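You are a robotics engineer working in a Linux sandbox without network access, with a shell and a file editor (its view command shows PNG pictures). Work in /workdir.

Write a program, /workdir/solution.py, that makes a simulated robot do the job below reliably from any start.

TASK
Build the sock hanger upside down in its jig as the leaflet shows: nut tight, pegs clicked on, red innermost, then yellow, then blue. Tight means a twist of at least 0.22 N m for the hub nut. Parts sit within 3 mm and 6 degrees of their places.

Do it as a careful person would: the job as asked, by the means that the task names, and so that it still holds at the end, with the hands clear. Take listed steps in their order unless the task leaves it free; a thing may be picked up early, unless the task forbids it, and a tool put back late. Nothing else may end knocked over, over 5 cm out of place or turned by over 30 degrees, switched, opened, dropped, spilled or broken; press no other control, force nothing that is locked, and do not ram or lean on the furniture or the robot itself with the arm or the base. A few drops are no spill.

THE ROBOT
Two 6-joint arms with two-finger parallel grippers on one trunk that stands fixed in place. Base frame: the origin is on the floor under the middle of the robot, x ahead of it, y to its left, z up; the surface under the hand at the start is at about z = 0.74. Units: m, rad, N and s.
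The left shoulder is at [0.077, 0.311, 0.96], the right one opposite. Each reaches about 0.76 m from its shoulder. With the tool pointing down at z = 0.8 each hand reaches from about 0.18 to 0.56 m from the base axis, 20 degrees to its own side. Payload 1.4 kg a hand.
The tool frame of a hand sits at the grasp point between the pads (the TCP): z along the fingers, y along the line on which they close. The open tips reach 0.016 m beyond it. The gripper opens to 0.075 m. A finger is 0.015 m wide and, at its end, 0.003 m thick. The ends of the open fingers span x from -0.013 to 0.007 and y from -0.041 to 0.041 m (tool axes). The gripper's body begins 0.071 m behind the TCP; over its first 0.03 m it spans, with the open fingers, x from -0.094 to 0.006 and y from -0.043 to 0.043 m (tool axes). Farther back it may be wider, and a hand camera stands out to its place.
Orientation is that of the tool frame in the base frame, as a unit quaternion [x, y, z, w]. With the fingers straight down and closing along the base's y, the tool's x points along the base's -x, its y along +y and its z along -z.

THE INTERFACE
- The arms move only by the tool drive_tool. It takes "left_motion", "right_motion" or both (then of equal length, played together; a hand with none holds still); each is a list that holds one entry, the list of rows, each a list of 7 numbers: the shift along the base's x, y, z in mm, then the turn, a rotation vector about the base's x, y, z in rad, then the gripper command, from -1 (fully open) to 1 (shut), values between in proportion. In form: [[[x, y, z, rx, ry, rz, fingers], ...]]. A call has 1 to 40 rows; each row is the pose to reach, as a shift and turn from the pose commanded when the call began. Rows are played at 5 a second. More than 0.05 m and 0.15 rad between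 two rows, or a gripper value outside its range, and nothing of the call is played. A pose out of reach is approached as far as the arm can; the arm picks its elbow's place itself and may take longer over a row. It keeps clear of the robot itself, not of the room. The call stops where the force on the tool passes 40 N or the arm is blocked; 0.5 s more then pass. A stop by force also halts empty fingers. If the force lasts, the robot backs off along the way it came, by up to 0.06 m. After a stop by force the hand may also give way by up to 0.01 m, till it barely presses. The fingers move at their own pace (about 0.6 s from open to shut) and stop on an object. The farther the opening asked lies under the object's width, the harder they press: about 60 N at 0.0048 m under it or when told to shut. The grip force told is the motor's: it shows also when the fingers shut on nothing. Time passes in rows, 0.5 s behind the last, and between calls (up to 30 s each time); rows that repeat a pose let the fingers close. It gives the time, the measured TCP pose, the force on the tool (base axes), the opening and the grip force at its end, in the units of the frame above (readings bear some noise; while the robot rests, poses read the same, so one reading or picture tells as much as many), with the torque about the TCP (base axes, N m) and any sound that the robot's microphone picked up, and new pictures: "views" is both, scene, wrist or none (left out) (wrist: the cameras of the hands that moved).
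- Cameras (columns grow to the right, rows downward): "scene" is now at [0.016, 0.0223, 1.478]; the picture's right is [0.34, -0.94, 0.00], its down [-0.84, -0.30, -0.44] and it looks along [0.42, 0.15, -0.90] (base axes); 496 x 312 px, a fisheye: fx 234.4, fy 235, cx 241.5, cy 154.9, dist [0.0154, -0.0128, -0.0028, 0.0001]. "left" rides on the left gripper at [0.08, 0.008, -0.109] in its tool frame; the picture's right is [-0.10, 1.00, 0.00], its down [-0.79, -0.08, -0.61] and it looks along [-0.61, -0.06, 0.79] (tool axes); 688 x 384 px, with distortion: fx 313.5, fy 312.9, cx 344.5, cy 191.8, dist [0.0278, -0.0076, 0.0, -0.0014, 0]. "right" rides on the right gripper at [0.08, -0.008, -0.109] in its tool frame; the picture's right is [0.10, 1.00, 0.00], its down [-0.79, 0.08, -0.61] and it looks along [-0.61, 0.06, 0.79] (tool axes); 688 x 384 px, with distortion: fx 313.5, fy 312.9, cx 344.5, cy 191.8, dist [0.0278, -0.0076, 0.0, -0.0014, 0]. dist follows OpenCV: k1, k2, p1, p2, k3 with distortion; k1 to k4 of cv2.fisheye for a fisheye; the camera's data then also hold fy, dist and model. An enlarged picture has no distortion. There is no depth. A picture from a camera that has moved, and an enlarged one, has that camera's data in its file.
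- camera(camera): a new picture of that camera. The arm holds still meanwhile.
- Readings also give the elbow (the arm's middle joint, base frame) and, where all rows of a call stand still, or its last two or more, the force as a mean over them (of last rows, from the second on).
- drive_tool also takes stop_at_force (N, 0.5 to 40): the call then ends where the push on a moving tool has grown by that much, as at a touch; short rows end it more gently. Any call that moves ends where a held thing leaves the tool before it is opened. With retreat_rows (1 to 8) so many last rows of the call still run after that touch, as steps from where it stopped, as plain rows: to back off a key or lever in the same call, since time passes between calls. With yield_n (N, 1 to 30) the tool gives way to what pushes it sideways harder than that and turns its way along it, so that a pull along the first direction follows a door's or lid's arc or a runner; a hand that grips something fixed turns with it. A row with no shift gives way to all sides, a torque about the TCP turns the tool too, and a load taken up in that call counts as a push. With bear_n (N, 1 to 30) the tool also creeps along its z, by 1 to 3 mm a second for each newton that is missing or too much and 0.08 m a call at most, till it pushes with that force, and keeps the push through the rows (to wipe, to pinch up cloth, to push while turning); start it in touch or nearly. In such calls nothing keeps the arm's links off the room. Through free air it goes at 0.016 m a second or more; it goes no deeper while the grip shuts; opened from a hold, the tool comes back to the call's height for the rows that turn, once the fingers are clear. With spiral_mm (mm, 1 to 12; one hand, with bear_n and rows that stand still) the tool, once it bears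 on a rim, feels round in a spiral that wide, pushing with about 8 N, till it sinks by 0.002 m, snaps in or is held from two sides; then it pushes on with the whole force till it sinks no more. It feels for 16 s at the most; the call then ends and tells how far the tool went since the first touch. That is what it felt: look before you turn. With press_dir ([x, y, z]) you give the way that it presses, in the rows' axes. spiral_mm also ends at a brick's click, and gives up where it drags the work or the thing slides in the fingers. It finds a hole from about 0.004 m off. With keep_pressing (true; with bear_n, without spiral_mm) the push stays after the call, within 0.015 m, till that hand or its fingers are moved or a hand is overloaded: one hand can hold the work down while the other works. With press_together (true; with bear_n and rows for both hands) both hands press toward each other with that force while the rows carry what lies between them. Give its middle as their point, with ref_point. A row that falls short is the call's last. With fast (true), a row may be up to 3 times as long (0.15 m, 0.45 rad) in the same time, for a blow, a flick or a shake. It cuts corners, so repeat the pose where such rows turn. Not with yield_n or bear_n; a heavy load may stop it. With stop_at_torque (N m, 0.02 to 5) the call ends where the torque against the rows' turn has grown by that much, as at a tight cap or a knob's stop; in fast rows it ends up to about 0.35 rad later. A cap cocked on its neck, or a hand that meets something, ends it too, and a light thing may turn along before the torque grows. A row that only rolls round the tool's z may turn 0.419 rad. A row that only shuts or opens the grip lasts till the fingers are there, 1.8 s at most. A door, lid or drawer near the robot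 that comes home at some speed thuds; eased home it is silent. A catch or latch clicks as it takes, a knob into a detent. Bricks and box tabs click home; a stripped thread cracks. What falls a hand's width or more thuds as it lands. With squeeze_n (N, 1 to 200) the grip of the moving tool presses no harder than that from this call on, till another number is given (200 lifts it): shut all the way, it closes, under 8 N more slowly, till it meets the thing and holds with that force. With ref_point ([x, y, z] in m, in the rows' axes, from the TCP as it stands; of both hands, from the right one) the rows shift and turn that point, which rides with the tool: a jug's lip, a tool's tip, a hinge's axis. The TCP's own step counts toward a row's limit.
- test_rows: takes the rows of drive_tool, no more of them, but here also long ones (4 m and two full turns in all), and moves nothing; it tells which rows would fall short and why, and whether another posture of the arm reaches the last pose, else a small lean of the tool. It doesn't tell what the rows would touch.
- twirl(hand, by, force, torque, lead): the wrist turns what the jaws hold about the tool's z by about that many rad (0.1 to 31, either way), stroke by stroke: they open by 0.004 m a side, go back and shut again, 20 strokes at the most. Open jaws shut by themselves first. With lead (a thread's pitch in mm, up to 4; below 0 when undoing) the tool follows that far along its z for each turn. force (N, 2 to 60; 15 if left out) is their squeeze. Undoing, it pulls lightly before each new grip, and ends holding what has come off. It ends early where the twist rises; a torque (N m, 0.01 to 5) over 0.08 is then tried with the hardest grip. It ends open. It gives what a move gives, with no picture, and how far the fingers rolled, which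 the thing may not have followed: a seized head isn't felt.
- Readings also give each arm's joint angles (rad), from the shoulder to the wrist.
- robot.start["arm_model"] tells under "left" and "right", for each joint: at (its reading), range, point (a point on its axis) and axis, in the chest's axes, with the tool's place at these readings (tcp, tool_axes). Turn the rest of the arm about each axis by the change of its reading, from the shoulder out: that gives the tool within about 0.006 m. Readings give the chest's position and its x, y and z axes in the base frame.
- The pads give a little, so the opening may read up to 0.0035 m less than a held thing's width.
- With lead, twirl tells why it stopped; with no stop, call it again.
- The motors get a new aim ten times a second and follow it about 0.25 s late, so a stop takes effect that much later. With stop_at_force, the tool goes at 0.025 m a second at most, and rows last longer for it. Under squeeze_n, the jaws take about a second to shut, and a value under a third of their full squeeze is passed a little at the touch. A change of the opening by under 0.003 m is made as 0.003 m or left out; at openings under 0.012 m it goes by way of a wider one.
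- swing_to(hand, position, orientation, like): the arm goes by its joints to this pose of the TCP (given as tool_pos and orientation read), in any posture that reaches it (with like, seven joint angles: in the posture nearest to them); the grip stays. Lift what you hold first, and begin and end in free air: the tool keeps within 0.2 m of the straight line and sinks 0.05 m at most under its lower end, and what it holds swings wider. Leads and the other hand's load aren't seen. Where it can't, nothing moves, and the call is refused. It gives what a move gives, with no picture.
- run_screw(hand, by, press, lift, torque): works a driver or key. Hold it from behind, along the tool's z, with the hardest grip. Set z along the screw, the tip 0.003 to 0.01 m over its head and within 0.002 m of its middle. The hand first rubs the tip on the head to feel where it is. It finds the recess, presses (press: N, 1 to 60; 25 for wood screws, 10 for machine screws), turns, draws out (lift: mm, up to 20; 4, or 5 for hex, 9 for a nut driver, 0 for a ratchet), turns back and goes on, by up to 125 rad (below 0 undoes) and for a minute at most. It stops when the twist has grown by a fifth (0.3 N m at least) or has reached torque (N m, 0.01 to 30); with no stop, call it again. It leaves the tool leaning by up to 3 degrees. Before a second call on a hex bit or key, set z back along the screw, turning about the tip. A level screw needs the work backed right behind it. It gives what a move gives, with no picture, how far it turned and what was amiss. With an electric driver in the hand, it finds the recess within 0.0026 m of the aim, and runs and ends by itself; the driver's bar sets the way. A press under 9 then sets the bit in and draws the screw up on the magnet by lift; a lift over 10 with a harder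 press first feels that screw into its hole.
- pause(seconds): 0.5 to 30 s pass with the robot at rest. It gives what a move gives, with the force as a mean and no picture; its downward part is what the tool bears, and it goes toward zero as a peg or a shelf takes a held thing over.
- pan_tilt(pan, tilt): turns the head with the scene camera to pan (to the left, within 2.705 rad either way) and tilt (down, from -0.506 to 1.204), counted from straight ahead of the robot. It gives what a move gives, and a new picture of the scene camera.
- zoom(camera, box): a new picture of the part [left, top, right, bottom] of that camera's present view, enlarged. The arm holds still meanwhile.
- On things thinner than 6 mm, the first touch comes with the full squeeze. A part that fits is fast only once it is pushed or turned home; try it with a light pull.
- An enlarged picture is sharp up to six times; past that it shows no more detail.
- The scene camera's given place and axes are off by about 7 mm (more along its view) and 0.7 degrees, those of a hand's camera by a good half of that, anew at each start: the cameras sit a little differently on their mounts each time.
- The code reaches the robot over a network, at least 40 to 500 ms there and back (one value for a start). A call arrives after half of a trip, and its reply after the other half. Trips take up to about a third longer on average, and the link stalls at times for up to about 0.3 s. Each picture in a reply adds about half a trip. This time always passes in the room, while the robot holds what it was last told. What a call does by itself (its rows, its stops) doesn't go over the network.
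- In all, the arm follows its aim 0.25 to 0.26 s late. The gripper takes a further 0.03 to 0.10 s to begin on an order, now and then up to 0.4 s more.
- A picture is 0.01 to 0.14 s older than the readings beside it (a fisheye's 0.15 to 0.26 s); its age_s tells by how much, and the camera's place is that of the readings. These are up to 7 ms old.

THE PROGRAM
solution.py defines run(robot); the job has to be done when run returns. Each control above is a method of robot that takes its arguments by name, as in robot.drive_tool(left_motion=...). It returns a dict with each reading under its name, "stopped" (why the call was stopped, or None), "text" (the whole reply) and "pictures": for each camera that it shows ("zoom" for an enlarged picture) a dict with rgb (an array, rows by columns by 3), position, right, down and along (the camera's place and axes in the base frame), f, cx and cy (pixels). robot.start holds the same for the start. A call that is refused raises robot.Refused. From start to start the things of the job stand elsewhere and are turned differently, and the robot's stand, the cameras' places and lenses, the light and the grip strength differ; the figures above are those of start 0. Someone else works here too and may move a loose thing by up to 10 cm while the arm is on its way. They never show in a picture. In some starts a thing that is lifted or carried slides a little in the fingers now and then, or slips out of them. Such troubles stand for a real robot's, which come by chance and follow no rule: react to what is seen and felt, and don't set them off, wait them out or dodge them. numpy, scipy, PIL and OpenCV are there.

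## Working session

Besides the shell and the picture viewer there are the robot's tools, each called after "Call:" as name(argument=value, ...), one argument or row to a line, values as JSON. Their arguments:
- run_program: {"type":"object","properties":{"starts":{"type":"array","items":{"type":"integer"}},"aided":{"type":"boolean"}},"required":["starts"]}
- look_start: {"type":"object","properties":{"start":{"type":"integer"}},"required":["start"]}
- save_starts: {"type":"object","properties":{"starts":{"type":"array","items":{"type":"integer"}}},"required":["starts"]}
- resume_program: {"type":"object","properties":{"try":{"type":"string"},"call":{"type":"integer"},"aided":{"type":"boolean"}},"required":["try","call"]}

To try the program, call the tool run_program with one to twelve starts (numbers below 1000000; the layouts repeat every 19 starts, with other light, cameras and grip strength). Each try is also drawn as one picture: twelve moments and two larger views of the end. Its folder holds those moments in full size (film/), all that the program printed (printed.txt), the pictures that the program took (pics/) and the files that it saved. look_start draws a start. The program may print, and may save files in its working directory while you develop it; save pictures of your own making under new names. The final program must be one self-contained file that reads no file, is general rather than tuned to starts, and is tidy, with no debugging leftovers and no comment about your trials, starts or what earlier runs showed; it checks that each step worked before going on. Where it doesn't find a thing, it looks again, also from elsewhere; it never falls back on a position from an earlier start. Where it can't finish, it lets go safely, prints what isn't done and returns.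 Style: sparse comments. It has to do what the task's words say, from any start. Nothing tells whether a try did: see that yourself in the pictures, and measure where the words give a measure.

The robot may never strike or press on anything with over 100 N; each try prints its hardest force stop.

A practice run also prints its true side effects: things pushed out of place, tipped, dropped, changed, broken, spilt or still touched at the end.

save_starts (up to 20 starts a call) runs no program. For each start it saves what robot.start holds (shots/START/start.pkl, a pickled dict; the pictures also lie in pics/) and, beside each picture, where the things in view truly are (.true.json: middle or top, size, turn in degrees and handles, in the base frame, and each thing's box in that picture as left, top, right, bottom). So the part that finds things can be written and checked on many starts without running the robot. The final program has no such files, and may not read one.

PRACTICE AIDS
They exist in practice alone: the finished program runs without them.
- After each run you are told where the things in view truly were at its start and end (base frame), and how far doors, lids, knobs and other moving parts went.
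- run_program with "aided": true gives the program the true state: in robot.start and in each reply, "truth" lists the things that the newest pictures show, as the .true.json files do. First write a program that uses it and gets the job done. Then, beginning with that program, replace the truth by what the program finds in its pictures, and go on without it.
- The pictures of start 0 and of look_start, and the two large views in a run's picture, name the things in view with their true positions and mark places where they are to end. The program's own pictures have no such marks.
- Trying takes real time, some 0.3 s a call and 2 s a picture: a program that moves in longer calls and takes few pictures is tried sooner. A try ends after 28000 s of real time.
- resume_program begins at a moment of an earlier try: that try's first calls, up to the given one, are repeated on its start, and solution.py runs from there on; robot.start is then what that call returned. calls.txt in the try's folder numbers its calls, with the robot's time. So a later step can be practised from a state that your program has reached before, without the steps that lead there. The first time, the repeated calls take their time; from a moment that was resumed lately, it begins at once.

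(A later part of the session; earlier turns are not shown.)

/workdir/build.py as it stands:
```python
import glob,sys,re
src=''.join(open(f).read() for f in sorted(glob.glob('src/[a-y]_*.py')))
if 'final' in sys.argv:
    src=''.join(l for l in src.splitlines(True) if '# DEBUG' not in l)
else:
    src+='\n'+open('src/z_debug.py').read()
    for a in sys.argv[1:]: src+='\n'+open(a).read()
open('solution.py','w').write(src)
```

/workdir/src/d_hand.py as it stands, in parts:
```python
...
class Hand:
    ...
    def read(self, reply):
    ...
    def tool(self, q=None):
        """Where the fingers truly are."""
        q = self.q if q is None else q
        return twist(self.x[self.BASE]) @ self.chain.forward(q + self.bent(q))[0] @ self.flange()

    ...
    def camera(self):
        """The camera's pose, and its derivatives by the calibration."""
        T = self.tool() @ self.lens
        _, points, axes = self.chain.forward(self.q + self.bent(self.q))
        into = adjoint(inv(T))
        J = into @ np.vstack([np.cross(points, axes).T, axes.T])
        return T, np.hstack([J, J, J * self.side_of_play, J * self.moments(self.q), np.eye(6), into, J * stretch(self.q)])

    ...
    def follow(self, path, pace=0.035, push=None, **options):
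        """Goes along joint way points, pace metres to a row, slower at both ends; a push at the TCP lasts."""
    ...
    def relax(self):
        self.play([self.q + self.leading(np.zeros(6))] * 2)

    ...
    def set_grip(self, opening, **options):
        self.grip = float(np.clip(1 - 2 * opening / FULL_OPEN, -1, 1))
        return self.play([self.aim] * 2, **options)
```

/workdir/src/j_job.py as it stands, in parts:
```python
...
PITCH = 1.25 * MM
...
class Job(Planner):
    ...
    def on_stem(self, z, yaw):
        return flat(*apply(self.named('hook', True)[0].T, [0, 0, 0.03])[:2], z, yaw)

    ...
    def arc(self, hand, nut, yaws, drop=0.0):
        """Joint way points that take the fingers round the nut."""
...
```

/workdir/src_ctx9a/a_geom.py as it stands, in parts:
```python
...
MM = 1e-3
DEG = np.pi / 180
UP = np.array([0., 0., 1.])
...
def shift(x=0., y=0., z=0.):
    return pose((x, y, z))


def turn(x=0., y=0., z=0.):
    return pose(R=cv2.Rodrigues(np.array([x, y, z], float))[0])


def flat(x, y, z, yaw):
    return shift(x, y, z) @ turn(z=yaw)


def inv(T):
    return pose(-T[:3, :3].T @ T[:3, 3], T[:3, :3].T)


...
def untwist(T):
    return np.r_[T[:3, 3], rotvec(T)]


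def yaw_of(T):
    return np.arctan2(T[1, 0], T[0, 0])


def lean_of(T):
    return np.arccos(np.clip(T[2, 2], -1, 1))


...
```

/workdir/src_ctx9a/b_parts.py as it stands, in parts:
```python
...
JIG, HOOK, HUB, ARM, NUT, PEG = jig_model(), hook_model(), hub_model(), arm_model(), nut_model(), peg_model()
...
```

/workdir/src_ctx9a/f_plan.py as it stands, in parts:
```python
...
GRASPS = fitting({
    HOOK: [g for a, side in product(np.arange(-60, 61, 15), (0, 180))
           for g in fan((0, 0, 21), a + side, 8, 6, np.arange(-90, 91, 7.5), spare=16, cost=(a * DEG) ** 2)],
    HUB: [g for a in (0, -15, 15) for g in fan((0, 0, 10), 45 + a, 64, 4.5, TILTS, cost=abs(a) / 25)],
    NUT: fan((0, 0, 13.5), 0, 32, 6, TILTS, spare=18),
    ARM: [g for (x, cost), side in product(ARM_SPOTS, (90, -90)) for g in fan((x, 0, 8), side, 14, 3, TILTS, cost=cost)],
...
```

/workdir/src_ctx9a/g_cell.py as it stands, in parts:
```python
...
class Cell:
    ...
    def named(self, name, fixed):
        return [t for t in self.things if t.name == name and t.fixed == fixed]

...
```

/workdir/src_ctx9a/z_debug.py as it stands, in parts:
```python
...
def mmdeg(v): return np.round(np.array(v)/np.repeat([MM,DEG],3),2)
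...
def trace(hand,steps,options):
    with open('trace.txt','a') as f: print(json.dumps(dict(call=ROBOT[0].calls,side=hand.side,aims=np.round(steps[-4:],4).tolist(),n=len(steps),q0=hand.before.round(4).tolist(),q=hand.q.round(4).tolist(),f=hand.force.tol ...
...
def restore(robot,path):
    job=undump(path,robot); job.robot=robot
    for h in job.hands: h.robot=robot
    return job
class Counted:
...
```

```bash
cd /workdir && head -30 t/r.py; echo ----; head -30 t/t3.py; echo; grep -h "stroke" runs/03[12]_start*/log.txt | wc -l; for r in runs/03[0-3]_start*; do echo -n "$r "; awk '/stroke/{s=1} s&&/look/{print; exit}' $r/log.txt | sed -E 's/ +/ /g; s/.*\] (0\.[0-9]+\/[0-9]+ 0\.[0-9]+\/[0-9]+ [0-9]+ .*)/\1/'; echo; done | grep -v '^$'
```

```text
def run(robot):
    j=restore(Counted(robot,349),'/workdir/runs/025_start11/state_nut.pkl')
    global log
    log0=log
    def log(*a):
        if not str(a[0]).strip().startswith(('look','hover','at grasp')): log0(*a)
    places=j.peg_places(0); seat=SEATS[PEG]
    for n,hop in enumerate([(0,0),(0,0),(1.5,0),(0,1.5)]):
        room=j.room()
        thing,i,k,hand,grasp,low,high=j.choose(j.named('red peg',False),[j.stations(room,PEG,[f() for f in poses],seat.rise) for _,poses in places])
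        base,place=places[i][0],places[i][1][k]; del places[i]
        log('MOUNT',hand.side,'ray',unit(apply(grasp.T@hand.lens,[0,0,0])),'across',grasp.T[:3,1],'tilt',np.arccos(-grasp.T[2,2])/DEG)
        j.use(hand); j.pick(hand,thing,grasp,low); first=thing.in_hand
        base.doubt=SEATS[ARM].doubt
        j.carry(hand,shift(z=high)@place()); j.look_at_seat(hand,base)
        aim=lambda: j.aim_at(hand,place()@shift(*np.array(hop)*MM),seat.mouth,seat.lift,4*MM,seat.tolerance)
        spot=apply(place(),[0,0,.009])
        aim()
        for _ in range(3):
            j.look_at_seat(hand,base,spot)
            if aim()<2.5: break
        j.sink(hand,place(),seat.mouth,.005)
        def see():
            keep=thing.in_hand; j.look_at_seat(hand,base,spot)
            log('   SEEN',mmdeg(j.offset(hand,place())),'by pick',mmdeg(untwist(inv(place())@hand.tool()@first)),truth(thing,place()[:3,3]+.037*UP)[:48])
        see()
        for f in (3,7,12,18,24,30):
            z=j.press(hand,place()@shift(*j.offset(hand,place())[:2]),np.zeros(3),.003,f)
            if f in(3,12,30) or 'click' in hand.reply['text']: see()
            if 'click' in hand.reply['text']: break
----
def run(robot):
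    j=Job(Counted(robot)); j.start(); save(j,'cal')
    j.mount('hook',j.hook_places()); save(j,'hook')
    j.mount('hub',j.hub_places()); save(j,'hub')
    P=j.arm_places()
    for k in range(4): j.mount('arm',P); save(j,f'arm{k}')

511
runs/030_start0 
runs/030_start1 0.80/422 0.47/1326 11 [ 2.8 -0.64 0.21 0.03 0.16 0.25]
runs/030_start17 
runs/030_start18 
runs/030_start2 0.76/463 0.69/1414 0 [ 0.65 0.03 0.12 -0.13 -0.13 -0.15]
runs/030_start21 0.74/442 0.67/1441 0 [ 0.14 -0.35 -0.33 0.15 -0.22 0.23]
runs/030_start22 0.79/424 0.50/1163 2 [-0.24 -0.61 1.45 -0.09 0.23 -0.25]
runs/030_start24 0.75/437 0.70/1390 0 [ 0.1 0.37 0.51 -0.12 -0.12 -0.18]
runs/030_start32 0.73/453 0.54/1437 2 [ 0.24 0.26 0.3 -0.36 -0.08 -0.1 ]
runs/030_start33 0.74/431 0.58/1405 2 [-0.28 0.35 -0.38 -0.21 0.11 0.14]
runs/030_start34 0.75/448 0.60/1165 2 [ 0.32 -0.61 0.74 0.19 0.34 0.18]
runs/030_start4 0.81/434 0.50/1230 2 [ 1.46 -0.61 -0.28 -0.04 0.23 0.2 ]
runs/031_start40 0.78/430 0.73/1448 0 [ 0.48 -0.11 0.03 -0.07 -0.19 0.11]
runs/031_start41 0.76/429 0.43/1154 3 [-0.63 0.08 1.51 0.02 0.03 -0.18]
runs/031_start43 0.74/439 0.59/1333 2 [ 0.26 0.77 0.09 0.3 0.13 -0.24]
runs/031_start44 0.81/467 0.57/1281 2 [ 0.15 -0.75 1.38 -0.03 0.07 0.29]
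runs/031_start45 0.75/439 0.60/1315 3 [-0.58 0.03 0.28 0.01 0.03 0.18]
runs/031_start46 0.85/412 0.57/1275 3 [ 0.51 -0.22 0.26 0.03 0.33 0.05]
runs/031_start47 0.77/422 0.52/1211 2 [ 0.08 -1.99 -0.38 0.3 0.37 -0.18]
runs/031_start48 0.76/461 0.65/1296 1 [ 0.89 0.61 0.39 -0.02 -0.07 -0.17]
runs/031_start49 0.78/463 0.58/1323 2 [-0.09 1.31 0.03 0.14 0.07 0.43]
runs/031_start50 0.78/443 0.70/1307 0 [ 1.21 -1. 0.98 0.01 -0.05 -0.09]
runs/031_start53 0.77/399 0.52/1503 3 [-0.9 2.56 0.44 -0.05 -0.09 0.25]
runs/031_start56 0.73/469 0.64/1368 0 [ 0.5 0.05 -0.15 -0.01 -0.04 -0.21]
runs/032_start57 0.71/425 0.55/1406 3 [-0.49 0.93 0.56 -0.02 0.1 0.12]
runs/032_start58 0.85/386 0.55/1291 2 [ 1.11 -0.94 0.32 -0.11 0.2 -0.06]
runs/032_start59 0.76/445 0.60/1451 2 [ 0.42 0.27 0.33 -0.04 -0.19 0.3 ]
runs/032_start60 0.80/422 0.58/1192 3 [ 1.29 -0.22 -0.58 0.05 0.01 -0.04]
runs/032_start61 0.77/440 0.65/1215 0 [ 1.02 -0.91 0.23 -0.05 0.03 -0.07]
runs/032_start62 0.76/428 0.65/1465 1 [ 0.04 0.22 -0.09 0.01 -0.06 -0.19]
runs/032_start63 0.77/445 0.64/1391 0 [-0.38 0.01 0.37 -0.03 0.09 0. ]
runs/032_start70 0.70/464 0.63/1422 0 [ 0.62 -0.06 -0.26 -0.26 -0.13 -0. ]
runs/032_start71 0.75/439 0.58/1442 3 [ 0.38 0.01 0.47 -0.28 0.14 0.34]
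runs/032_start72 0.77/422 0.69/1486 0 [0.93 0.39 0.44 0.04 0.05 0.2 ]
runs/032_start73 0.75/450 0.67/1435 0 [-0.66 -0.13 0.07 -0.18 -0.02 -0.18]
runs/032_start74 0.78/440 0.57/1323 3 [-0.04 0.91 0.32 -0.01 0.02 -0.16]
runs/033_start0 0.72/433 0.59/1335 2 [-0.31 -0.34 0.71 -0.13 -0.17 0.18]
runs/033_start10 0.69/441 0.57/1322 2 [ 0.36 1.31 0.47 -0.37 0. -0.06]
runs/033_start11 0.78/459 0.60/1317 2 [ 1.05 0.05 -0. 0.08 -0.02 -0.31]
runs/033_start12 0.70/456 0.37/1447 3 [ 3.98 -0. 0.56 -0.71 1.63 0.14]
runs/033_start13 0.76/451 0.57/1388 3 [-0.51 0.77 -0.11 0.01 0.27 -0.2 ]
runs/033_start15 0.75/445 0.59/1405 3 [ 0.45 0.8 0.19 -0.2 -0. -0.3 ]
runs/033_start18 
runs/033_start2 0.77/473 0.72/1361 0 [ 0.69 0.79 0.72 -0.15 -0.17 0.07]
runs/033_start3 0.81/441 0.54/1186 2 [ 0.61 0.18 0.73 0.01 -0.03 -0.21]
runs/033_start7 0.74/442 0.61/1335 3 [-0.46 0.44 -0.04 -0.04 -0.13 -0.36]
runs/033_start8 0.84/395 0.52/1333 3 [ 1.36 -0.58 0.11 -0.07 0.15 -0.01]
runs/033_start9 0.78/399 0.47/1253 11 [ 1.28 -0.84 0.96 -0.08 0.2 -0. ]
```

```bash
cd /workdir && python3 - <<'E'
import json,numpy as np
np.set_printoptions(precision=3,suppress=True,linewidth=200)
for l in open('runs/033_start12/trace.txt'):
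    t=json.loads(l)
    if 256<=t['call']<=277: print(t['call'],t['n'],t['by'],np.array(t['q']),np.round((np.array(t['aims'][-1])-t['q'])*1000),t['f'],t['tq'],t['op'],t['o'])
E
sed -n 1,226p src/f_plan.py
```

```text
256 4 align [ 0.786  0.67   1.323  1.121  1.438 -1.559] [-1. -5. -5. -1. -0. -1.] [-1.7, -2.5, -1.6] [0.0, 0.04, 0.01] 0.029 {}
257 6 sink [ 0.785  0.687  1.323  1.113  1.436 -1.56 ] [-0. 23. -5.  6.  2.  1.] [-6.7, -7.1, -0.9] [0.04, -0.05, 0.02] 0.029 {}
258 7 push [ 0.784  0.653  1.377  1.071  1.435 -1.62 ] [ -3.  -7.  14. -13. -27. -17.] [7.0, 6.9, 3.9] [-0.15, 0.08, -0.09] 0.0288 {}
259 2 relax [ 0.784  0.653  1.377  1.073  1.436 -1.62 ] [-1.  0. -5. -2. -1. -0.] [0.2, 0.7, 1.1] [-0.01, 0.05, -0.01] 0.0288 {}
260 2 set_grip [ 0.783  0.654  1.377  1.073  1.436 -1.62 ] [-1. -0. -5. -2. -1. -0.] [-0.1, -0.1, -0.1] [-0.07, -0.03, 0.01] 0.0498 {}
261 2 set_grip [ 0.784  0.653  1.377  1.071  1.436 -1.62 ] [-1.  0. -5. -1. -1. -0.] [-0.8, -0.4, 0.7] [-0.06, -0.03, 0.03] 0.0292 {'squeeze_n': 14}
262 40 follow [0.684 0.672 1.349 1.061 1.681 1.272] [ -9. -16.  26.  12.  21.  22.] [5.9, 7.0, 2.3] [0.1, -0.02, 0.12] 0.0292 {'stop_at_torque': 0.1}
263 3 follow [0.682 0.665 1.36  1.073 1.684 1.415] [ -8. -15.  25.  14.  22.  22.] [8.0, 8.0, 3.7] [0.06, 0.08, 0.12] 0.0292 {'stop_at_torque': 0.1}
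264 2 relax [0.684 0.663 1.365 1.069 1.683 1.423] [ -2.   2. -10.   3.   1.  -8.] [-4.8, -4.0, 0.9] [0.06, -0.03, -0.06] 0.0292 {}
265 2 set_grip [0.683 0.663 1.365 1.068 1.682 1.422] [ -2.   2. -10.   4.   2.  -8.] [-3.1, -2.7, -1.2] [0.04, -0.01, -0.06] 0.0502 {'squeeze_n': 200}
266 39 follow [ 0.783  0.649  1.372  1.082  1.425 -1.614] [-0.  6. -3. -6.  2. -6.] [-0.7, -1.0, -0.7] [-0.03, 0.03, -0.04] 0.0502 {}
269 2 set_grip [ 0.782  0.65   1.372  1.078  1.424 -1.615] [ 1.  5. -3. -2.  3. -6.] [-3.5, -1.9, 0.2] [-0.04, 0.04, -0.09] 0.0294 {'squeeze_n': 14}
270 40 follow [0.677 0.676 1.332 1.071 1.692 1.265] [-7. -8. 21.  8. 12. 22.] [5.0, 4.6, 3.2] [0.07, 0.05, 0.16] 0.0292 {'stop_at_torque': 0.1}
271 3 follow [0.675 0.672 1.34  1.089 1.694 1.411] [ -6. -10.  25.   4.  14.  20.] [6.8, 6.7, 3.5] [0.03, 0.04, 0.13] 0.0292 {'stop_at_torque': 0.1}
272 2 relax [0.676 0.672 1.339 1.089 1.693 1.413] [-2. -0. -4. -2.  1. -3.] [-0.6, -0.2, 0.9] [-0.01, 0.01, 0.0] 0.0292 {}
273 2 set_grip [0.677 0.672 1.339 1.089 1.693 1.413] [-3. -0. -4. -2.  1. -3.] [-0.2, 0.3, -0.3] [0.02, 0.04, -0.03] 0.0502 {'squeeze_n': 200}
274 39 follow [ 0.777  0.675  1.354  1.091  1.427 -1.62 ] [-0. -8. -5. -5. -1. -8.] [1.7, 2.4, -1.0] [-0.1, 0.03, -0.06] 0.0502 {}
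275 2 set_grip [ 0.777  0.675  1.355  1.087  1.428 -1.62 ] [-0. -8. -5. -2. -1. -8.] [-1.1, -0.9, 0.3] [0.0, -0.02, -0.06] 0.0304 {'squeeze_n': 14}
276 40 follow [0.679 0.691 1.333 1.065 1.681 1.258] [ -9. -22.  23.  11.  23.  31.] [4.8, 3.5, 0.2] [0.2, -0.04, 0.09] 0.0304 {'stop_at_torque': 0.1}
277 3 follow [0.677 0.68  1.352 1.073 1.684 1.413] [ -8. -17.  15.  17.  24.  19.] [5.2, 5.4, 0.6] [0.13, 0.04, 0.14] 0.0304 {'stop_at_torque': 0.1}


# ---------------------------------------------------------------- keeping clear

CELL = 2 * MM
MAP_CORNER, MAP_SHAPE = np.array([-0.1, -0.9]), (550, 900)
SNUG, CLOSE, WIDE = 2.5 * MM, 8 * MM, 17 * MM
CRUISE = 0.11


def skin(solids, spacing):
    """Points spread over the surfaces of convex solids."""
    points = []
    for solid in solids:
        for a, b, c in solid[ConvexHull(solid).simplices]:
            n = 1 + int(2 * max(np.linalg.norm(b - a), np.linalg.norm(c - a), np.linalg.norm(c - b)) / spacing)
            u, v = np.array([(i, j) for i in range(n + 1) for j in range(n + 1 - i)]).T / n
            points.append(a + np.outer(u, b - a) + np.outer(v, c - a))
    points = np.vstack([np.vstack(solids)] + points)
    return points[np.unique(np.round(points / spacing), axis=0, return_index=True)[1]]


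FINGER_SKIN = {s: skin(m.solids, 5 * MM) for s, m in FINGERS.items()}
PALM_SKIN = skin(PALM.solids + [s * MM for s in (box(66, 98, -21, 21, -130, -98), box(0, 80, -14, 14, -140, -112),
                                                 lathe([(42, -140), (42, -215)], -44, 0, 12))], 14 * MM)


def hand_skin(opening):
    return np.vstack([FINGER_SKIN[s] + [0, s * opening / 2, 0] for s in (1, -1)] + [PALM_SKIN])


# What the robot keeps off its own trunk, whatever the opening.
GUARD = np.vstack([hand_skin(FULL_OPEN), skin([box(-102, 0, -64, 64, -75, -46) * MM], 16 * MM)])


def trunk_gap(hand, q, points):
    """The room to spare between the robot's trunk and points that ride on the tool."""
    X = apply(hand.chain.forward(q)[0], np.vstack([points, GUARD]))
    if X[:, 0].min() < 0.2:
        X = np.vstack([X, apply(hand.tool(q), points)])
    X = X[X[:, 0] < 0.2, None]
    return np.linalg.norm(np.maximum(0, np.maximum(TRUNK[:, 0] - X, X - TRUNK[:, 1])), axis=2).min(initial=0.04) - 6 * MM


def raise_heights(heights, solid):
    planes = ConvexHull(solid).equations
    low = np.clip(((solid.min(0)[:2] - MAP_CORNER) / CELL).astype(int), 0, MAP_SHAPE)
    high = np.clip(((solid.max(0)[:2] - MAP_CORNER) / CELL).astype(int) + 2, 0, MAP_SHAPE)
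    window = heights[low[0]:high[0], low[1]:high[1]]
    cells = (np.moveaxis(np.indices(window.shape), 0, 2) + low) * CELL + MAP_CORNER
    nz = np.where(np.abs(planes[:, 2]) < 1e-4, 1e-4, planes[:, 2])
    z = -(cells @ planes[:, :2].T + planes[:, 3] - 0.5 * CELL * np.hypot(planes[:, 0], planes[:, 1])) / nz
    top, bottom = z[..., nz > 0].min(2), z[..., nz < 0].max(2)
    np.maximum(window, np.where(top > bottom, np.minimum(top, solid[:, 2].max()), 0), out=window)


class Room:
    """The height of whatever stands at each spot of the table."""

    def __init__(self, solids):
        heights = np.full(MAP_SHAPE, TABLE)
        for solid in solids:
            raise_heights(heights, solid)
        self.maps = {}
        for margin, over in ((SNUG, 0.8 * MM), (CLOSE, CLOSE), (WIDE, 1.3 * WIDE)):
            disc = cv2.getStructuringElement(cv2.MORPH_ELLIPSE, (2 * int(round(margin / CELL)) + 1,) * 2)
            self.maps[margin] = cv2.dilate(heights.astype(np.float32), disc) + over

    def depth(self, points, margin):
        """How far the points would have to rise to keep the margin."""
        i, j = np.clip(((points[:, :2] - MAP_CORNER) / CELL + 0.5).astype(int), 0, np.array(MAP_SHAPE) - 1).T
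        return (self.maps[margin][i, j] - points[:, 2]).max()

    def meet(self, eye, ray):
        """Where a ray comes down on the table, or on what stands there."""
        return next((X for X in eye + np.outer(np.arange(0.1, 1.4, 0.004), ray) if self.depth(X[None], SNUG) > -8 * MM), eye + 1.4 * ray)

    def route(self, hand, goal, points):
        """Joint way points to the goal on which the points, riding on the tool, stay clear; or None."""
        start = hand.q
        fixed = inv(hand.chain.forward(goal + hand.bent(goal))[0]) @ inv(twist(hand.x[hand.BASE])) @ hand.tool(goal)
        base, bend = twist(hand.x[hand.BASE]), hand.bent(goal)
        spots = [hand.tool(q)[:2, 3] for q in (start, goal)]

        def clear(q, floor, near):
            T = base @ hand.chain.forward(q + bend)[0] @ fixed
            X = apply(T, points)
            ends = min(np.linalg.norm((q - e) * JOINT_LEVERS) for e in (start, goal))
            aside = min(np.linalg.norm(T[:2, 3] - spot) for spot in spots)
            margin, gap = (WIDE, 0.012) if ends > 3.5 * near else (CLOSE, 0.002) if ends > near else (SNUG, -0.0055)
            return (X[:, 2].min() > TABLE + min(floor, 1.5 * (aside - 0.04))
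                    and self.depth(X, margin) < 0 and trunk_gap(hand, q, points) > gap)

        def passable(path, *care):
            for a, b in zip(path, path[1:]):
                n = 2 + int(np.linalg.norm((b - a) * JOINT_LEVERS) / 0.008)
                if not all(clear(q, *care) for q in a + np.outer(rng.permutation(n) + 0.5, b - a) / n):
                    return False
            return True

        def exits(q):
            outs = [[]] + [[hand.shifted(q, [0.05, 0, 0.02])]] * int(trunk_gap(hand, hand.shifted(q, 0.04 * UP), points) < 0.015)
            return [out + [hand.shifted([q, *out][-1], lift * UP)] for lift in (0, 0.03, 0.06, 0.1, 0.15, 0.22) for out in outs]

        rng, ups, downs = np.random.default_rng(1), exits(start), [way[::-1] for way in exits(goal)]
        paths = [[start, *up, *down, goal] for up, down in product(ups, downs)]
        for _ in range(300):
            via = hand.shifted(start + (goal - start) * rng.uniform(0.2, 0.8) + rng.normal(0, 0.2, 6), rng.uniform(0, 0.2) * UP)
            if hand.chain.slack(via) > 0.01:
                paths.append([start, *ups[rng.integers(len(ups) - 2)], via, *downs[rng.integers(len(downs) - 2)], goal])
        paths.sort(key=lambda p: np.linalg.norm(np.diff(p, axis=0) * JOINT_LEVERS, axis=1).sum() + 0.1 * len(p))
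        cares = (CRUISE, 0.015), (CRUISE, 0.04), (0, 0.04), (0, 0.1)
        return next((p[1:] for care in cares for p in paths if passable(p, *care)), None)


# ---------------------------------------------------------------- ways to hold the parts

class Grasp:
    """The tool's pose in a part's frame, the width between the pads, and how much wider they open (mm).

    Pads that close askew turn the part; seated is the grasp that they then have."""

    def __init__(self, T, width, spare, cost=0.0, seated=None):
        self.T, self.width, self.cost, self.seated = T, width * MM, cost, seated or self
        self.opening = min(FULL_OPEN, (width + spare) * MM)

    def fits(self, model):
        return all(model.distance(apply(T, hand_skin(w))).min() > 0.7 * MM
                   for T, w in ((self.seated.T, self.width + 3 * MM), (self.T, self.opening)))

    def clears(self, rest):
        """Whether the hand stays off the table when the part is at this pose on it."""
        return apply(rest @ self.T, hand_skin(self.opening))[:, 2].min() > 0.8 * MM


def fan(at, bearing, width, depth, tilts, spare=14, cost=0.0, roll=0, skew=None):
    """Grasps that lean about a closing line through `at`, which lies `depth` from the tips (mm and degrees)."""
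    def tool(tilt, about_x=0, about_z=0):
        line = pose(np.array(at) * MM) @ turn(x=roll * DEG) @ turn(z=(bearing + about_z - 90) * DEG) @ turn(x=about_x * DEG)
        return line @ turn(y=np.pi + tilt * DEG) @ shift(z=(depth - 16) * MM)

    if skew is None:
        return [Grasp(tool(tilt), width, spare, cost + (tilt / 50) ** 2) for tilt in tilts]
    return [Grasp(tool(tilt, *skew), width, spare, cost + np.abs(skew).sum() / 15, Grasp(tool(tilt), width, 8)) for tilt in tilts]


def fitting(grasps):
    return {model: [g for g in options if g.fits(model)] for model, options in grasps.items()}


TILTS, SLANTS, SIDEWAYS = np.arange(-60, 61, 7.5), np.arange(30, 61, 7.5), np.arange(45, 136, 15)
ARM_SPOTS = (-38, 0), (-10, 0.2), (20, 0.6), (45, 1.0)
GRASPS = fitting({
    HOOK: [g for a, side in product(np.arange(-60, 61, 15), (0, 180))
           for g in fan((0, 0, 21), a + side, 8, 6, np.arange(-90, 91, 7.5), spare=16, cost=(a * DEG) ** 2)],
    HUB: [g for a in (0, -15, 15) for g in fan((0, 0, 10), 45 + a, 64, 4.5, TILTS, cost=abs(a) / 25)],
    NUT: fan((0, 0, 13.5), 0, 32, 6, TILTS, spare=18),
    ARM: [g for (x, cost), side in product(ARM_SPOTS, (90, -90)) for g in fan((x, 0, 8), side, 14, 3, TILTS, cost=cost)],
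    PEG: fan((0, 0, 55), 0, 14, 8, TILTS) + fan((0, 0, 56), 90, 12, 8, TILTS, cost=0.3)
    + [g for s in (1, -1) for g in fan((0, -2 * s, 54), 0, 14, 3, s * SLANTS, cost=2) + fan((s, 0, 54), 90, 12, 3, s * SLANTS, cost=2)]})
# These only serve to lay a part down elsewhere.
MAKESHIFTS = fitting({
    ARM: [g for x, side, roll in product((-72, -60, -45, 0, 45, 60, 72), (90, -90), (-20, -10, 0, 10, 20)) for tilt in TILTS
          for g in fan((x, 0, 9), side, 14, 2.5, [tilt], 14, 0.5 + abs(x) / 50 + (tilt / 50) ** 2, skew=(roll, 0))]
    + [g for x, side, roll, skew in product((-42, 2, 47), (90, -90), (-90, 90), (0, -15, 15))
       for g in fan((x, -3.5 * np.sign(roll), 6), side, 12, 3, TILTS[2:-2:2], cost=abs(x) / 50, roll=roll, skew=(skew, 0))]
    + [g for x, a, tilt in product(STUDS, range(0, 360, 20), (-45, -37, -30, -15, 0, 15, 30, 37, 45))
       for g in fan((x, 0, 16 + abs(tilt) / 15), a, 6, 2, [tilt], 14, 2.5 + abs(x) / 50)]
    + [g for x, a, z in product(STUDS, (0, 180), (19, 22.5))
       for g in fan((x, 0, z), a, 6, 2.5, (-90, -75, -60, 60, 75, 90), 14, abs(x) / 50 + (z - 19) / 4)],
    PEG: [g for s, skew in product((1, -1), product((0, -22, 22), repeat=2))
          for g in fan((0, -s, 57), 0, 14, 4, s * SIDEWAYS, 16, 2, skew=skew) + fan((0, 0, 57), 90, 12, 4, s * SIDEWAYS, 16, 2, skew=skew)]
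    + [g for a in range(0, 360, 20) for g in fan((0, 0, 6), a, 14, 3.5, SIDEWAYS, 12, 3, skew=(0, 0))]})
SYMMETRY = {HOOK: 1, HUB: 4, NUT: 24, ARM: 1, PEG: 2}
SKINS = {model: skin(model.solids, 4 * MM) for model in GRASPS}


def alike(model, T):
    return [T @ turn(z=-2 * np.pi * k / SYMMETRY[model]) for k in range(SYMMETRY[model])]


def releases(kind):
    """Poses in which a part may be let go on the table, each with the one that it will come to; the best come first."""
    first, *others = (T for T, _ in kind.rests[:{HUB: 1, NUT: 1, PEG: 2}.get(kind.model)])
    leaning = [shift(z=0.002) @ resting(ARM, roll) for roll in (-33, 33) if kind.model is ARM]
    return [(T, first) for T in [first] + leaning] + [(T, T) for T in others]


def clearing(room, empty, loaded, way, least):
    """How far the hand and its load go along the way to be well clear: inf if hemmed in, None if they meet something."""
    if way[2] > 0.999:
        far = max(least, room.depth(loaded, CLOSE) + 0.012)
        return far if far < 0.14 else np.inf
    for far in np.arange(0.005, 0.1, 0.005):
        if room.depth((loaded if far > 0.012 else empty) + far * way, SNUG) > 1.5 * MM:
            return None
        if far * way[2] >= 0.7 * least and room.depth(loaded + far * way, CLOSE) < -0.008:
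            return far
    return np.inf


def station(hand, room, T, grasp, model, rise=0.03, slack=0.06):
    """Whether the hand can work with the part at T: returns a cost and the shift to where it comes in from, or None."""
    tool = T @ grasp.T
    if tool[2, 2] > -0.3:
        return None
    points = hand_skin(grasp.opening)
    empty = apply(tool, points)
    q = hand.solve(tool, slack=slack) if room.depth(empty, SNUG) < (0 if slack else 2 * MM) else None
    need = 3 * MM if slack else -4 * MM
    if q is None or trunk_gap(hand, q, points) < need:
        return None
    loaded = np.vstack([empty, apply(T, SKINS[model])])
    for way in [unit(UP - tool[2, 1] * tool[:3, 1])] + [-tool[:3, 2]] * int(loaded[:, 2].min() < TABLE + 0.01):
        far = clearing(room, empty, loaded, way, rise)
        if far is None:
            continue
        away = (rise if far == np.inf else far) * way
        above = hand.solve(pose(away) @ tool, q, slack=slack / 2)
        gap = -1 if above is None else min(trunk_gap(hand, k, points) for k in (q, (q + above) / 2, above))
        if gap >= need:
            left = min(hand.chain.slack(q), hand.chain.slack(above) + 0.03)
            upper = empty[points[:, 2] < -0.02]
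            risks = room.depth(upper, CLOSE) > 0, room.depth(upper, WIDE) > 0, far == np.inf, gap < 0.012
            return 0.12 / (left + 0.05) + np.dot(risks, (0.8, 0.2, 3, 1)), away
    return None
```

```bash
cd /workdir && cat > t/s12.py <<'E'
def run(robot):
    robot=Counted(robot,261)
    j=restore(robot,'/workdir/runs/033_start12/state_230.pkl')
    hand=[h for h in j.hands if h.side=='right'][0]
    tr={t['call']:t for t in map(json.loads,open('/workdir/runs/033_start12/trace.txt'))}
    hand.read(robot.start); hand.aim=np.array(tr[261]['aims'][-1]); hand.grip=1.0; hand.held=None
    def tell(tag):
        robot.camera(camera='right')
        print(tag,' | '.join(f"{t['name'][-3:]} {np.round(np.array(t['centre'])*1000,1)} y{t['yaw']} t{t['tilt']}" for t in robot.truth if t['name'].split()[-1] in('arm','hook','hub','nut')))
    tell('start')
    nut=j.named('nut',False)
    nut=nut[0] if nut else j.target
    g=min(GRASPS[NUT],key=lambda g:np.linalg.norm(g.T[:3,3]/MM-[0,1.31,23.41])); nut.grasp=g
    T=hand.tool()@inv(g.T); yaw=yaw_of(T); print('nut',T[:3,3]/MM,lean_of(T)/DEG, j.on_stem(0,0)[:2,3]/MM)
    nut.T=flat(*(T@shift(.0009,-.0006))[:3,3],0)
    play=hand.play
    def pieces(aims,**o):
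        for k in range(0,len(aims),6):
            s=play(aims[k:k+6],**o)
            now=yaw_of(hand.tool()@inv(g.T))
            print(k,s,mmdeg(untwist(inv(nut.T)@hand.tool()@inv(g.T)@turn(z=-now))),hand.opening)
            tell('   ')
    hand.play=pieces
    hand.follow(j.arc(hand,nut,(yaw,yaw-np.pi),PITCH/2),0.033,push=-2.5*UP,stop_at_torque=.1)
    hand.play=play; hand.relax(); hand.set_grip(g.opening,squeeze_n=200); tell('open')
    hand.play=pieces
    hand.follow(j.arc(hand,nut,(yaw-np.pi,yaw)),0.04)
E
python3 build.py t/s12.py
```

```text
(no output)
```

Call:
resume_program(
  try="033_start12",
  call=261,
  aided=true,
)

```text
start 12: the program ran to its end; ended at 498 s after 20 calls; force stops 0; side effects: none; picture: runs/034_start12/film.png
truly, at the start (base frame, m): hanger hook middle [0.222, 0.147, 0.751], turned -4.0 degrees; hanger hub middle [0.477, -0.19, 0.747], turned 50.0 degrees; hanger arm middle [0.303, 0.384, 0.75], turned -32.0 degrees; hanger arm middle [0.465, -0.405, 0.75], turned -1.0 degrees; hanger arm middle [0.543, 0.181, 0.75], turned -92.0 degrees; hanger arm middle [0.493, -0.496, 0.75], turned -173.0 degrees; hub nut middle [0.369, -0.159, 0.75], turned 94.0 degrees; hanger peg middle [0.395, 0.254, 0.791], turned -11.0 degrees; hanger peg middle [0.385, -0.3, 0.791], turned 8.0 degrees; hanger peg middle [0.334, -0.263, 0.791], turned 8.0 degrees; hanger peg middle [0.378, 0.167, 0.791], turned -11.0 degrees; hanger peg middle [0.346, -0.35, 0.791], turned 8.0 degrees; hanger peg middle [0.342, 0.219, 0.791], turned -11.0 degrees; hanger peg middle [0.391, -0.344, 0.791], turned 8.0 degrees; hanger peg middle [0.334, 0.176, 0.791], turned -11.0 degrees; hanger peg middle [0.379, -0.257, 0.791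], turned 8.0 degrees
truly, at the end (base frame, m): hanger hook middle [0.383, -0.012, 0.803], turned 139.0 degrees; hanger hub middle [0.384, -0.013, 0.83], turned 50.0 degrees; hanger arm middle [0.444, 0.053, 0.837], turned 47.0 degrees; hanger arm middle [0.318, 0.047, 0.837], turned 137.0 degrees; hanger arm middle [0.45, -0.074, 0.837], turned -43.0 degrees; hanger arm middle [0.324, -0.079, 0.837], turned -133.0 degrees; hub nut middle [0.383, -0.012, 0.856], turned 6.0 degrees; hanger peg middle [0.395, 0.254, 0.791], turned -11.0 degrees; hanger peg middle [0.378, 0.167, 0.791], turned -11.0 degrees; hanger peg middle [0.342, 0.219, 0.791], turned -11.0 degrees; hanger peg middle [0.334, 0.176, 0.791], turned -11.0 degrees; hanger peg middle [0.351, 0.262, 0.791], turned -11.0 degrees; hanger peg middle [0.386, 0.21, 0.791], turned -11.0 degrees; pin board middle [0.364, 0.215, 0.751], turned -101.0 degrees; pin board middle [0.363, -0.303, 0.751], turned -82.0 degrees; hanger leaflet middle [0.718, -0.042, 0.873], turned -86.0 degrees
.74]
0 None [ 0.85 -1.05 -0.94 -0.35  0.03  0.  ] 0.0292
    ook [384. -13. 803.] y135.0 t0 | hub [385. -14. 831.] y46.0 t0 | arm [445.  52. 838.] y48.0 t0 | arm [318.  47. 838.] y138.0 t0 | arm [451. -75. 838.] y-43.0 t0 | arm [324. -80. 838.] y-133.0 t0 | nut [385. -13. 856.] y139.0 t0
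6 None [ 0.2  -0.68 -1.27 -0.5   0.2  -0.  ] 0.0292
    ook [384. -13. 803.] y135.0 t0 | hub [385. -14. 831.] y46.0 t0 | arm [445.  52. 838.] y48.0 t0 | arm [318.  47. 838.] y138.0 t0 | arm [451. -75. 838.] y-43.0 t0 | arm [324. -80. 838.] y-133.0 t0 | nut [384. -13. 856.] y88.0 t0
12 None [-0.55 -0.47 -0.77 -0.19  0.03  0.  ] 0.0292
    ook [384. -13. 803.] y135.0 t0 | hub [384. -14. 831.] y46.0 t0 | arm [445.  52. 838.] y48.0 t0 | arm [318.  47. 838.] y138.0 t0 | arm [451. -75. 838.] y-42.0 t0 | arm [324. -80. 838.] y-133.0 t0 | nut [384. -14. 856.] y36.0 t0
18 None [-0.58  0.07 -0.7  -0.1   0.23 -0.  ] 0.0292
    ook [384. -13. 803.] y135.0 t0 | hub [384. -14. 831.] y46.0 t0 | arm [445.  52. 838.] y48.0 t0 | arm [318.  47. 838.] y138.0 t0 | arm [451. -75. 838.] y-42.0 t0 | arm [324. -80. 838.] y-133.0 t0 | nut [384. -14. 856.] y2.0 t0
open ook [384. -13. 803.] y136.0 t0 | hub [384. -14. 830.] y46.0 t0 | arm [445.  52. 837.] y48.0 t0 | arm [318.  47. 837.] y138.0 t0 | arm [451. -75. 837.] y-43.0 t0 | arm [324. -80. 837.] y-133.0 t0 | nut [384. -13. 856.] y2.0 t0
0 None [ 0.35  2.18  0.23  0.53 -0.2  -0.  ] 0.0502
    ook [384. -13. 803.] y136.0 t0 | hub [384. -14. 830.] y46.0 t0 | arm [445.  52. 837.] y48.0 t0 | arm [318.  47. 837.] y138.0 t0 | arm [451. -75. 837.] y-43.0 t0 | arm [324. -80. 837.] y-133.0 t0 | nut [384. -13. 856.] y2.0 t0
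6 None [-1.01  0.72 -0.05  0.09  0.3   0.  ] 0.0502
    ook [384. -13. 803.] y136.0 t0 | hub [384. -14. 830.] y46.0 t0 | arm [445.  52. 837.] y48.0 t0 | arm [318.  47. 837.] y138.0 t0 | arm [451. -75. 837.] y-43.0 t0 | arm [324. -80. 837.] y-133.0 t0 | nut [384. -13. 856.] y2.0 t0
12 None [-1.34 -3.65 -2.27 -0.59  0.63  0.  ] 0.0502
    ook [384. -12. 803.] y139.0 t0 | hub [384. -13. 830.] y49.0 t0 | arm [444.  53. 837.] y47.0 t0 | arm [318.  47. 837.] y137.0 t0 | arm [451. -74. 837.] y-43.0 t0 | arm [324. -80. 837.] y-133.0 t0 | nut [384. -12. 856.] y5.0 t0
18 None [-0.17 -2.5  -3.04 -0.47  0.49 -0.  ] 0.0502
    ook [383. -12. 803.] y139.0 t0 | hub [384. -13. 830.] y50.0 t0 | arm [444.  53. 837.] y47.0 t0 | arm [318.  47. 837.] y137.0 t0 | arm [450. -74. 837.] y-43.0 t0 | arm [324. -79. 837.] y-133.0 t0 | nut [383. -12. 856.] y6.0 t0
```

```bash
cd /workdir; cat > t/s12b.py <<'E'
def run(robot):
    robot=Counted(robot,265)
    j=restore(robot,'/workdir/runs/033_start12/state_230.pkl')
    hand=[h for h in j.hands if h.side=='right'][0]
    tr={t['call']:t for t in map(json.loads,open('/workdir/runs/033_start12/trace.txt'))}
    hand.read(robot.start); hand.aim=np.array(tr[265]['aims'][-1]); hand.grip=tr[265]['grip']; hand.held=None
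    def tell(tag):
        robot.camera(camera='right')
        print(tag,' | '.join(f"{t['name'][-3:]} {np.round(np.array(t['centre'])*1000)} y{t['yaw']:.0f} t{t['tilt']}" for t in robot.truth if t['name'].split()[-1] in('arm','hook','nut')).replace('.','').replace('  ',' '))
    tell('start')
    nut=j.target
    g=min(GRASPS[NUT],key=lambda g:np.linalg.norm(g.T[:3,3]/MM-[0,1.31,23.41])); nut.grasp=g
    T=hand.tool()@inv(g.T); yaw=yaw_of(T)
    nut.T=flat(*(T@shift(.0001,.0008,.0004))[:3,3],0)
    play=hand.play
    def pieces(aims,**o):
        for k in range(0,len(aims),4):
            s=play(aims[k:k+4],**o)
            now=yaw_of(hand.tool()@inv(g.T))
            print(k,s,mmdeg(untwist(inv(nut.T)@hand.tool()@inv(g.T)@turn(z=-now))),np.round((hand.aim-hand.q)*1000))
            tell('   ')
    hand.play=pieces
    print(hand.lead*1000)
    hand.follow(j.arc(hand,nut,(yaw,yaw+np.pi)),0.04)
E
python3 build.py t/s12b.py; grep -h " stroke " runs/03[0-3]_start*/log.txt | sed -E 's/.*\[ *//; s/\]//' | awk '{z=$3; h[int(z+10.5)-10]++} END{for(k in h) print k,h[k]}' | sort -n
```

```text
-4 31
-3 138
-2 169
-1 276
0 116
1 45
2 24
3 6
4 2
5 1
```

Call:
resume_program(
  try="033_start12",
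  call=265,
  aided=true,
)

```text
start 12: the program ran to its end; ended at 503 s after 13 calls; force stops 0; side effects: hanger nut is still touched; picture: runs/035_start12/film.png
truly, at the start (base frame, m): hanger hook middle [0.222, 0.147, 0.751], turned -4.0 degrees; hanger hub middle [0.477, -0.19, 0.747], turned 50.0 degrees; hanger arm middle [0.303, 0.384, 0.75], turned -32.0 degrees; hanger arm middle [0.465, -0.405, 0.75], turned -1.0 degrees; hanger arm middle [0.543, 0.181, 0.75], turned -92.0 degrees; hanger arm middle [0.493, -0.496, 0.75], turned -173.0 degrees; hub nut middle [0.369, -0.159, 0.75], turned 94.0 degrees; hanger peg middle [0.395, 0.254, 0.791], turned -11.0 degrees; hanger peg middle [0.385, -0.3, 0.791], turned 8.0 degrees; hanger peg middle [0.334, -0.263, 0.791], turned 8.0 degrees; hanger peg middle [0.378, 0.167, 0.791], turned -11.0 degrees; hanger peg middle [0.346, -0.35, 0.791], turned 8.0 degrees; hanger peg middle [0.342, 0.219, 0.791], turned -11.0 degrees; hanger peg middle [0.391, -0.344, 0.791], turned 8.0 degrees; hanger peg middle [0.334, 0.176, 0.791], turned -11.0 degrees; hanger peg middle [0.379, -0.257, 0.791], turned 8.0 degrees
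truly, at the end (base frame, m): hanger hub middle [0.384, -0.013, 0.83], turned 50.0 degrees; hanger arm middle [0.444, 0.053, 0.837], turned 47.0 degrees; hanger arm middle [0.318, 0.047, 0.837], turned 137.0 degrees; hanger arm middle [0.45, -0.074, 0.837], turned -43.0 degrees; hanger arm middle [0.324, -0.079, 0.837], turned -133.0 degrees; hub nut middle [0.383, -0.012, 0.856], turned 6.0 degrees; hanger peg middle [0.395, 0.254, 0.791], turned -11.0 degrees; hanger peg middle [0.378, 0.167, 0.791], turned -11.0 degrees; hanger peg middle [0.342, 0.219, 0.791], turned -11.0 degrees; hanger peg middle [0.334, 0.176, 0.791], turned -11.0 degrees; hanger peg middle [0.351, 0.262, 0.791], turned -11.0 degrees; hanger peg middle [0.386, 0.21, 0.791], turned -11.0 degrees; pin board middle [0.364, 0.215, 0.751], turned -101.0 degrees; pin board middle [0.363, -0.303, 0.751], turned -82.0 degrees; hanger leaflet middle [0.718, -0.042, 0.873], turned -86.0 degrees
start arm [445 52 837] y48 t0 | arm [318 47 837] y138 t0 | arm [451 -75 837] y-43 t0 | arm [324 -80 837] y-133 t0 | nut [384 -13 856] y2 t0
[[  8.36  25.16  14.03  17.19  15.    15.52]
 [ -9.24 -24.66 -23.66 -18.42 -14.91 -15.98]]
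0 None [ 1.96  2.77  0.53  0.44 -0.43 -0.  ] [  7.  24. -20. -11. -16. -33.]
    arm [445 52 837] y48 t0 | arm [318 47 837] y138 t0 | arm [451 -75 837] y-43 t0 | arm [324 -80 837] y-133 t0 | nut [384 -13 856] y2 t0
4 None [ 1.9   3.89  0.42  0.56 -0.44 -0.  ] [  6.  23. -17.  -9. -16. -32.]
    arm [445 52 837] y48 t0 | arm [318 47 837] y138 t0 | arm [451 -75 837] y-43 t0 | arm [324 -80 837] y-133 t0 | nut [384 -13 856] y2 t0
8 None [-1.19 -0.51 -0.98 -0.05  0.56  0.  ] [ 10. -29.  18.  11. -11. -23.]
    arm [445 52 837] y48 t0 | arm [318 47 837] y138 t0 | arm [451 -75 837] y-43 t0 | arm [324 -80 837] y-133 t0 | nut [384 -13 856] y2 t0
12 None [-1.57 -3.74 -2.35 -0.96  0.65  0.01] [ 11. -34.  20.   3. -21. -30.]
    arm [445 53 837] y47 t0 | arm [318 47 837] y138 t0 | arm [451 -74 837] y-43 t0 | arm [324 -80 838] y-133 t0 | nut [384 -12 856] y5 t0
16 None [-2.32 -1.85 -2.35 -0.53  0.68 -0.  ] [  8. -31.  16.   9. -14. -30.]
    arm [444 53 837] y47 t0 | arm [318 47 837] y137 t0 | arm [450 -74 837] y-43 t0 | arm [324 -79 838] y-133 t0 | nut [383 -12 856] y6 t0
20 None [-1.38 -2.   -2.71 -0.6   0.54  0.  ] [ 0. -7. -3. -9. -2. -0.]
    arm [444 53 837] y47 t0 | arm [318 47 837] y137 t0 | arm [450 -74 837] y-43 t0 | arm [324 -79 837] y-133 t0 | nut [383 -12 856] y6 t0
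```

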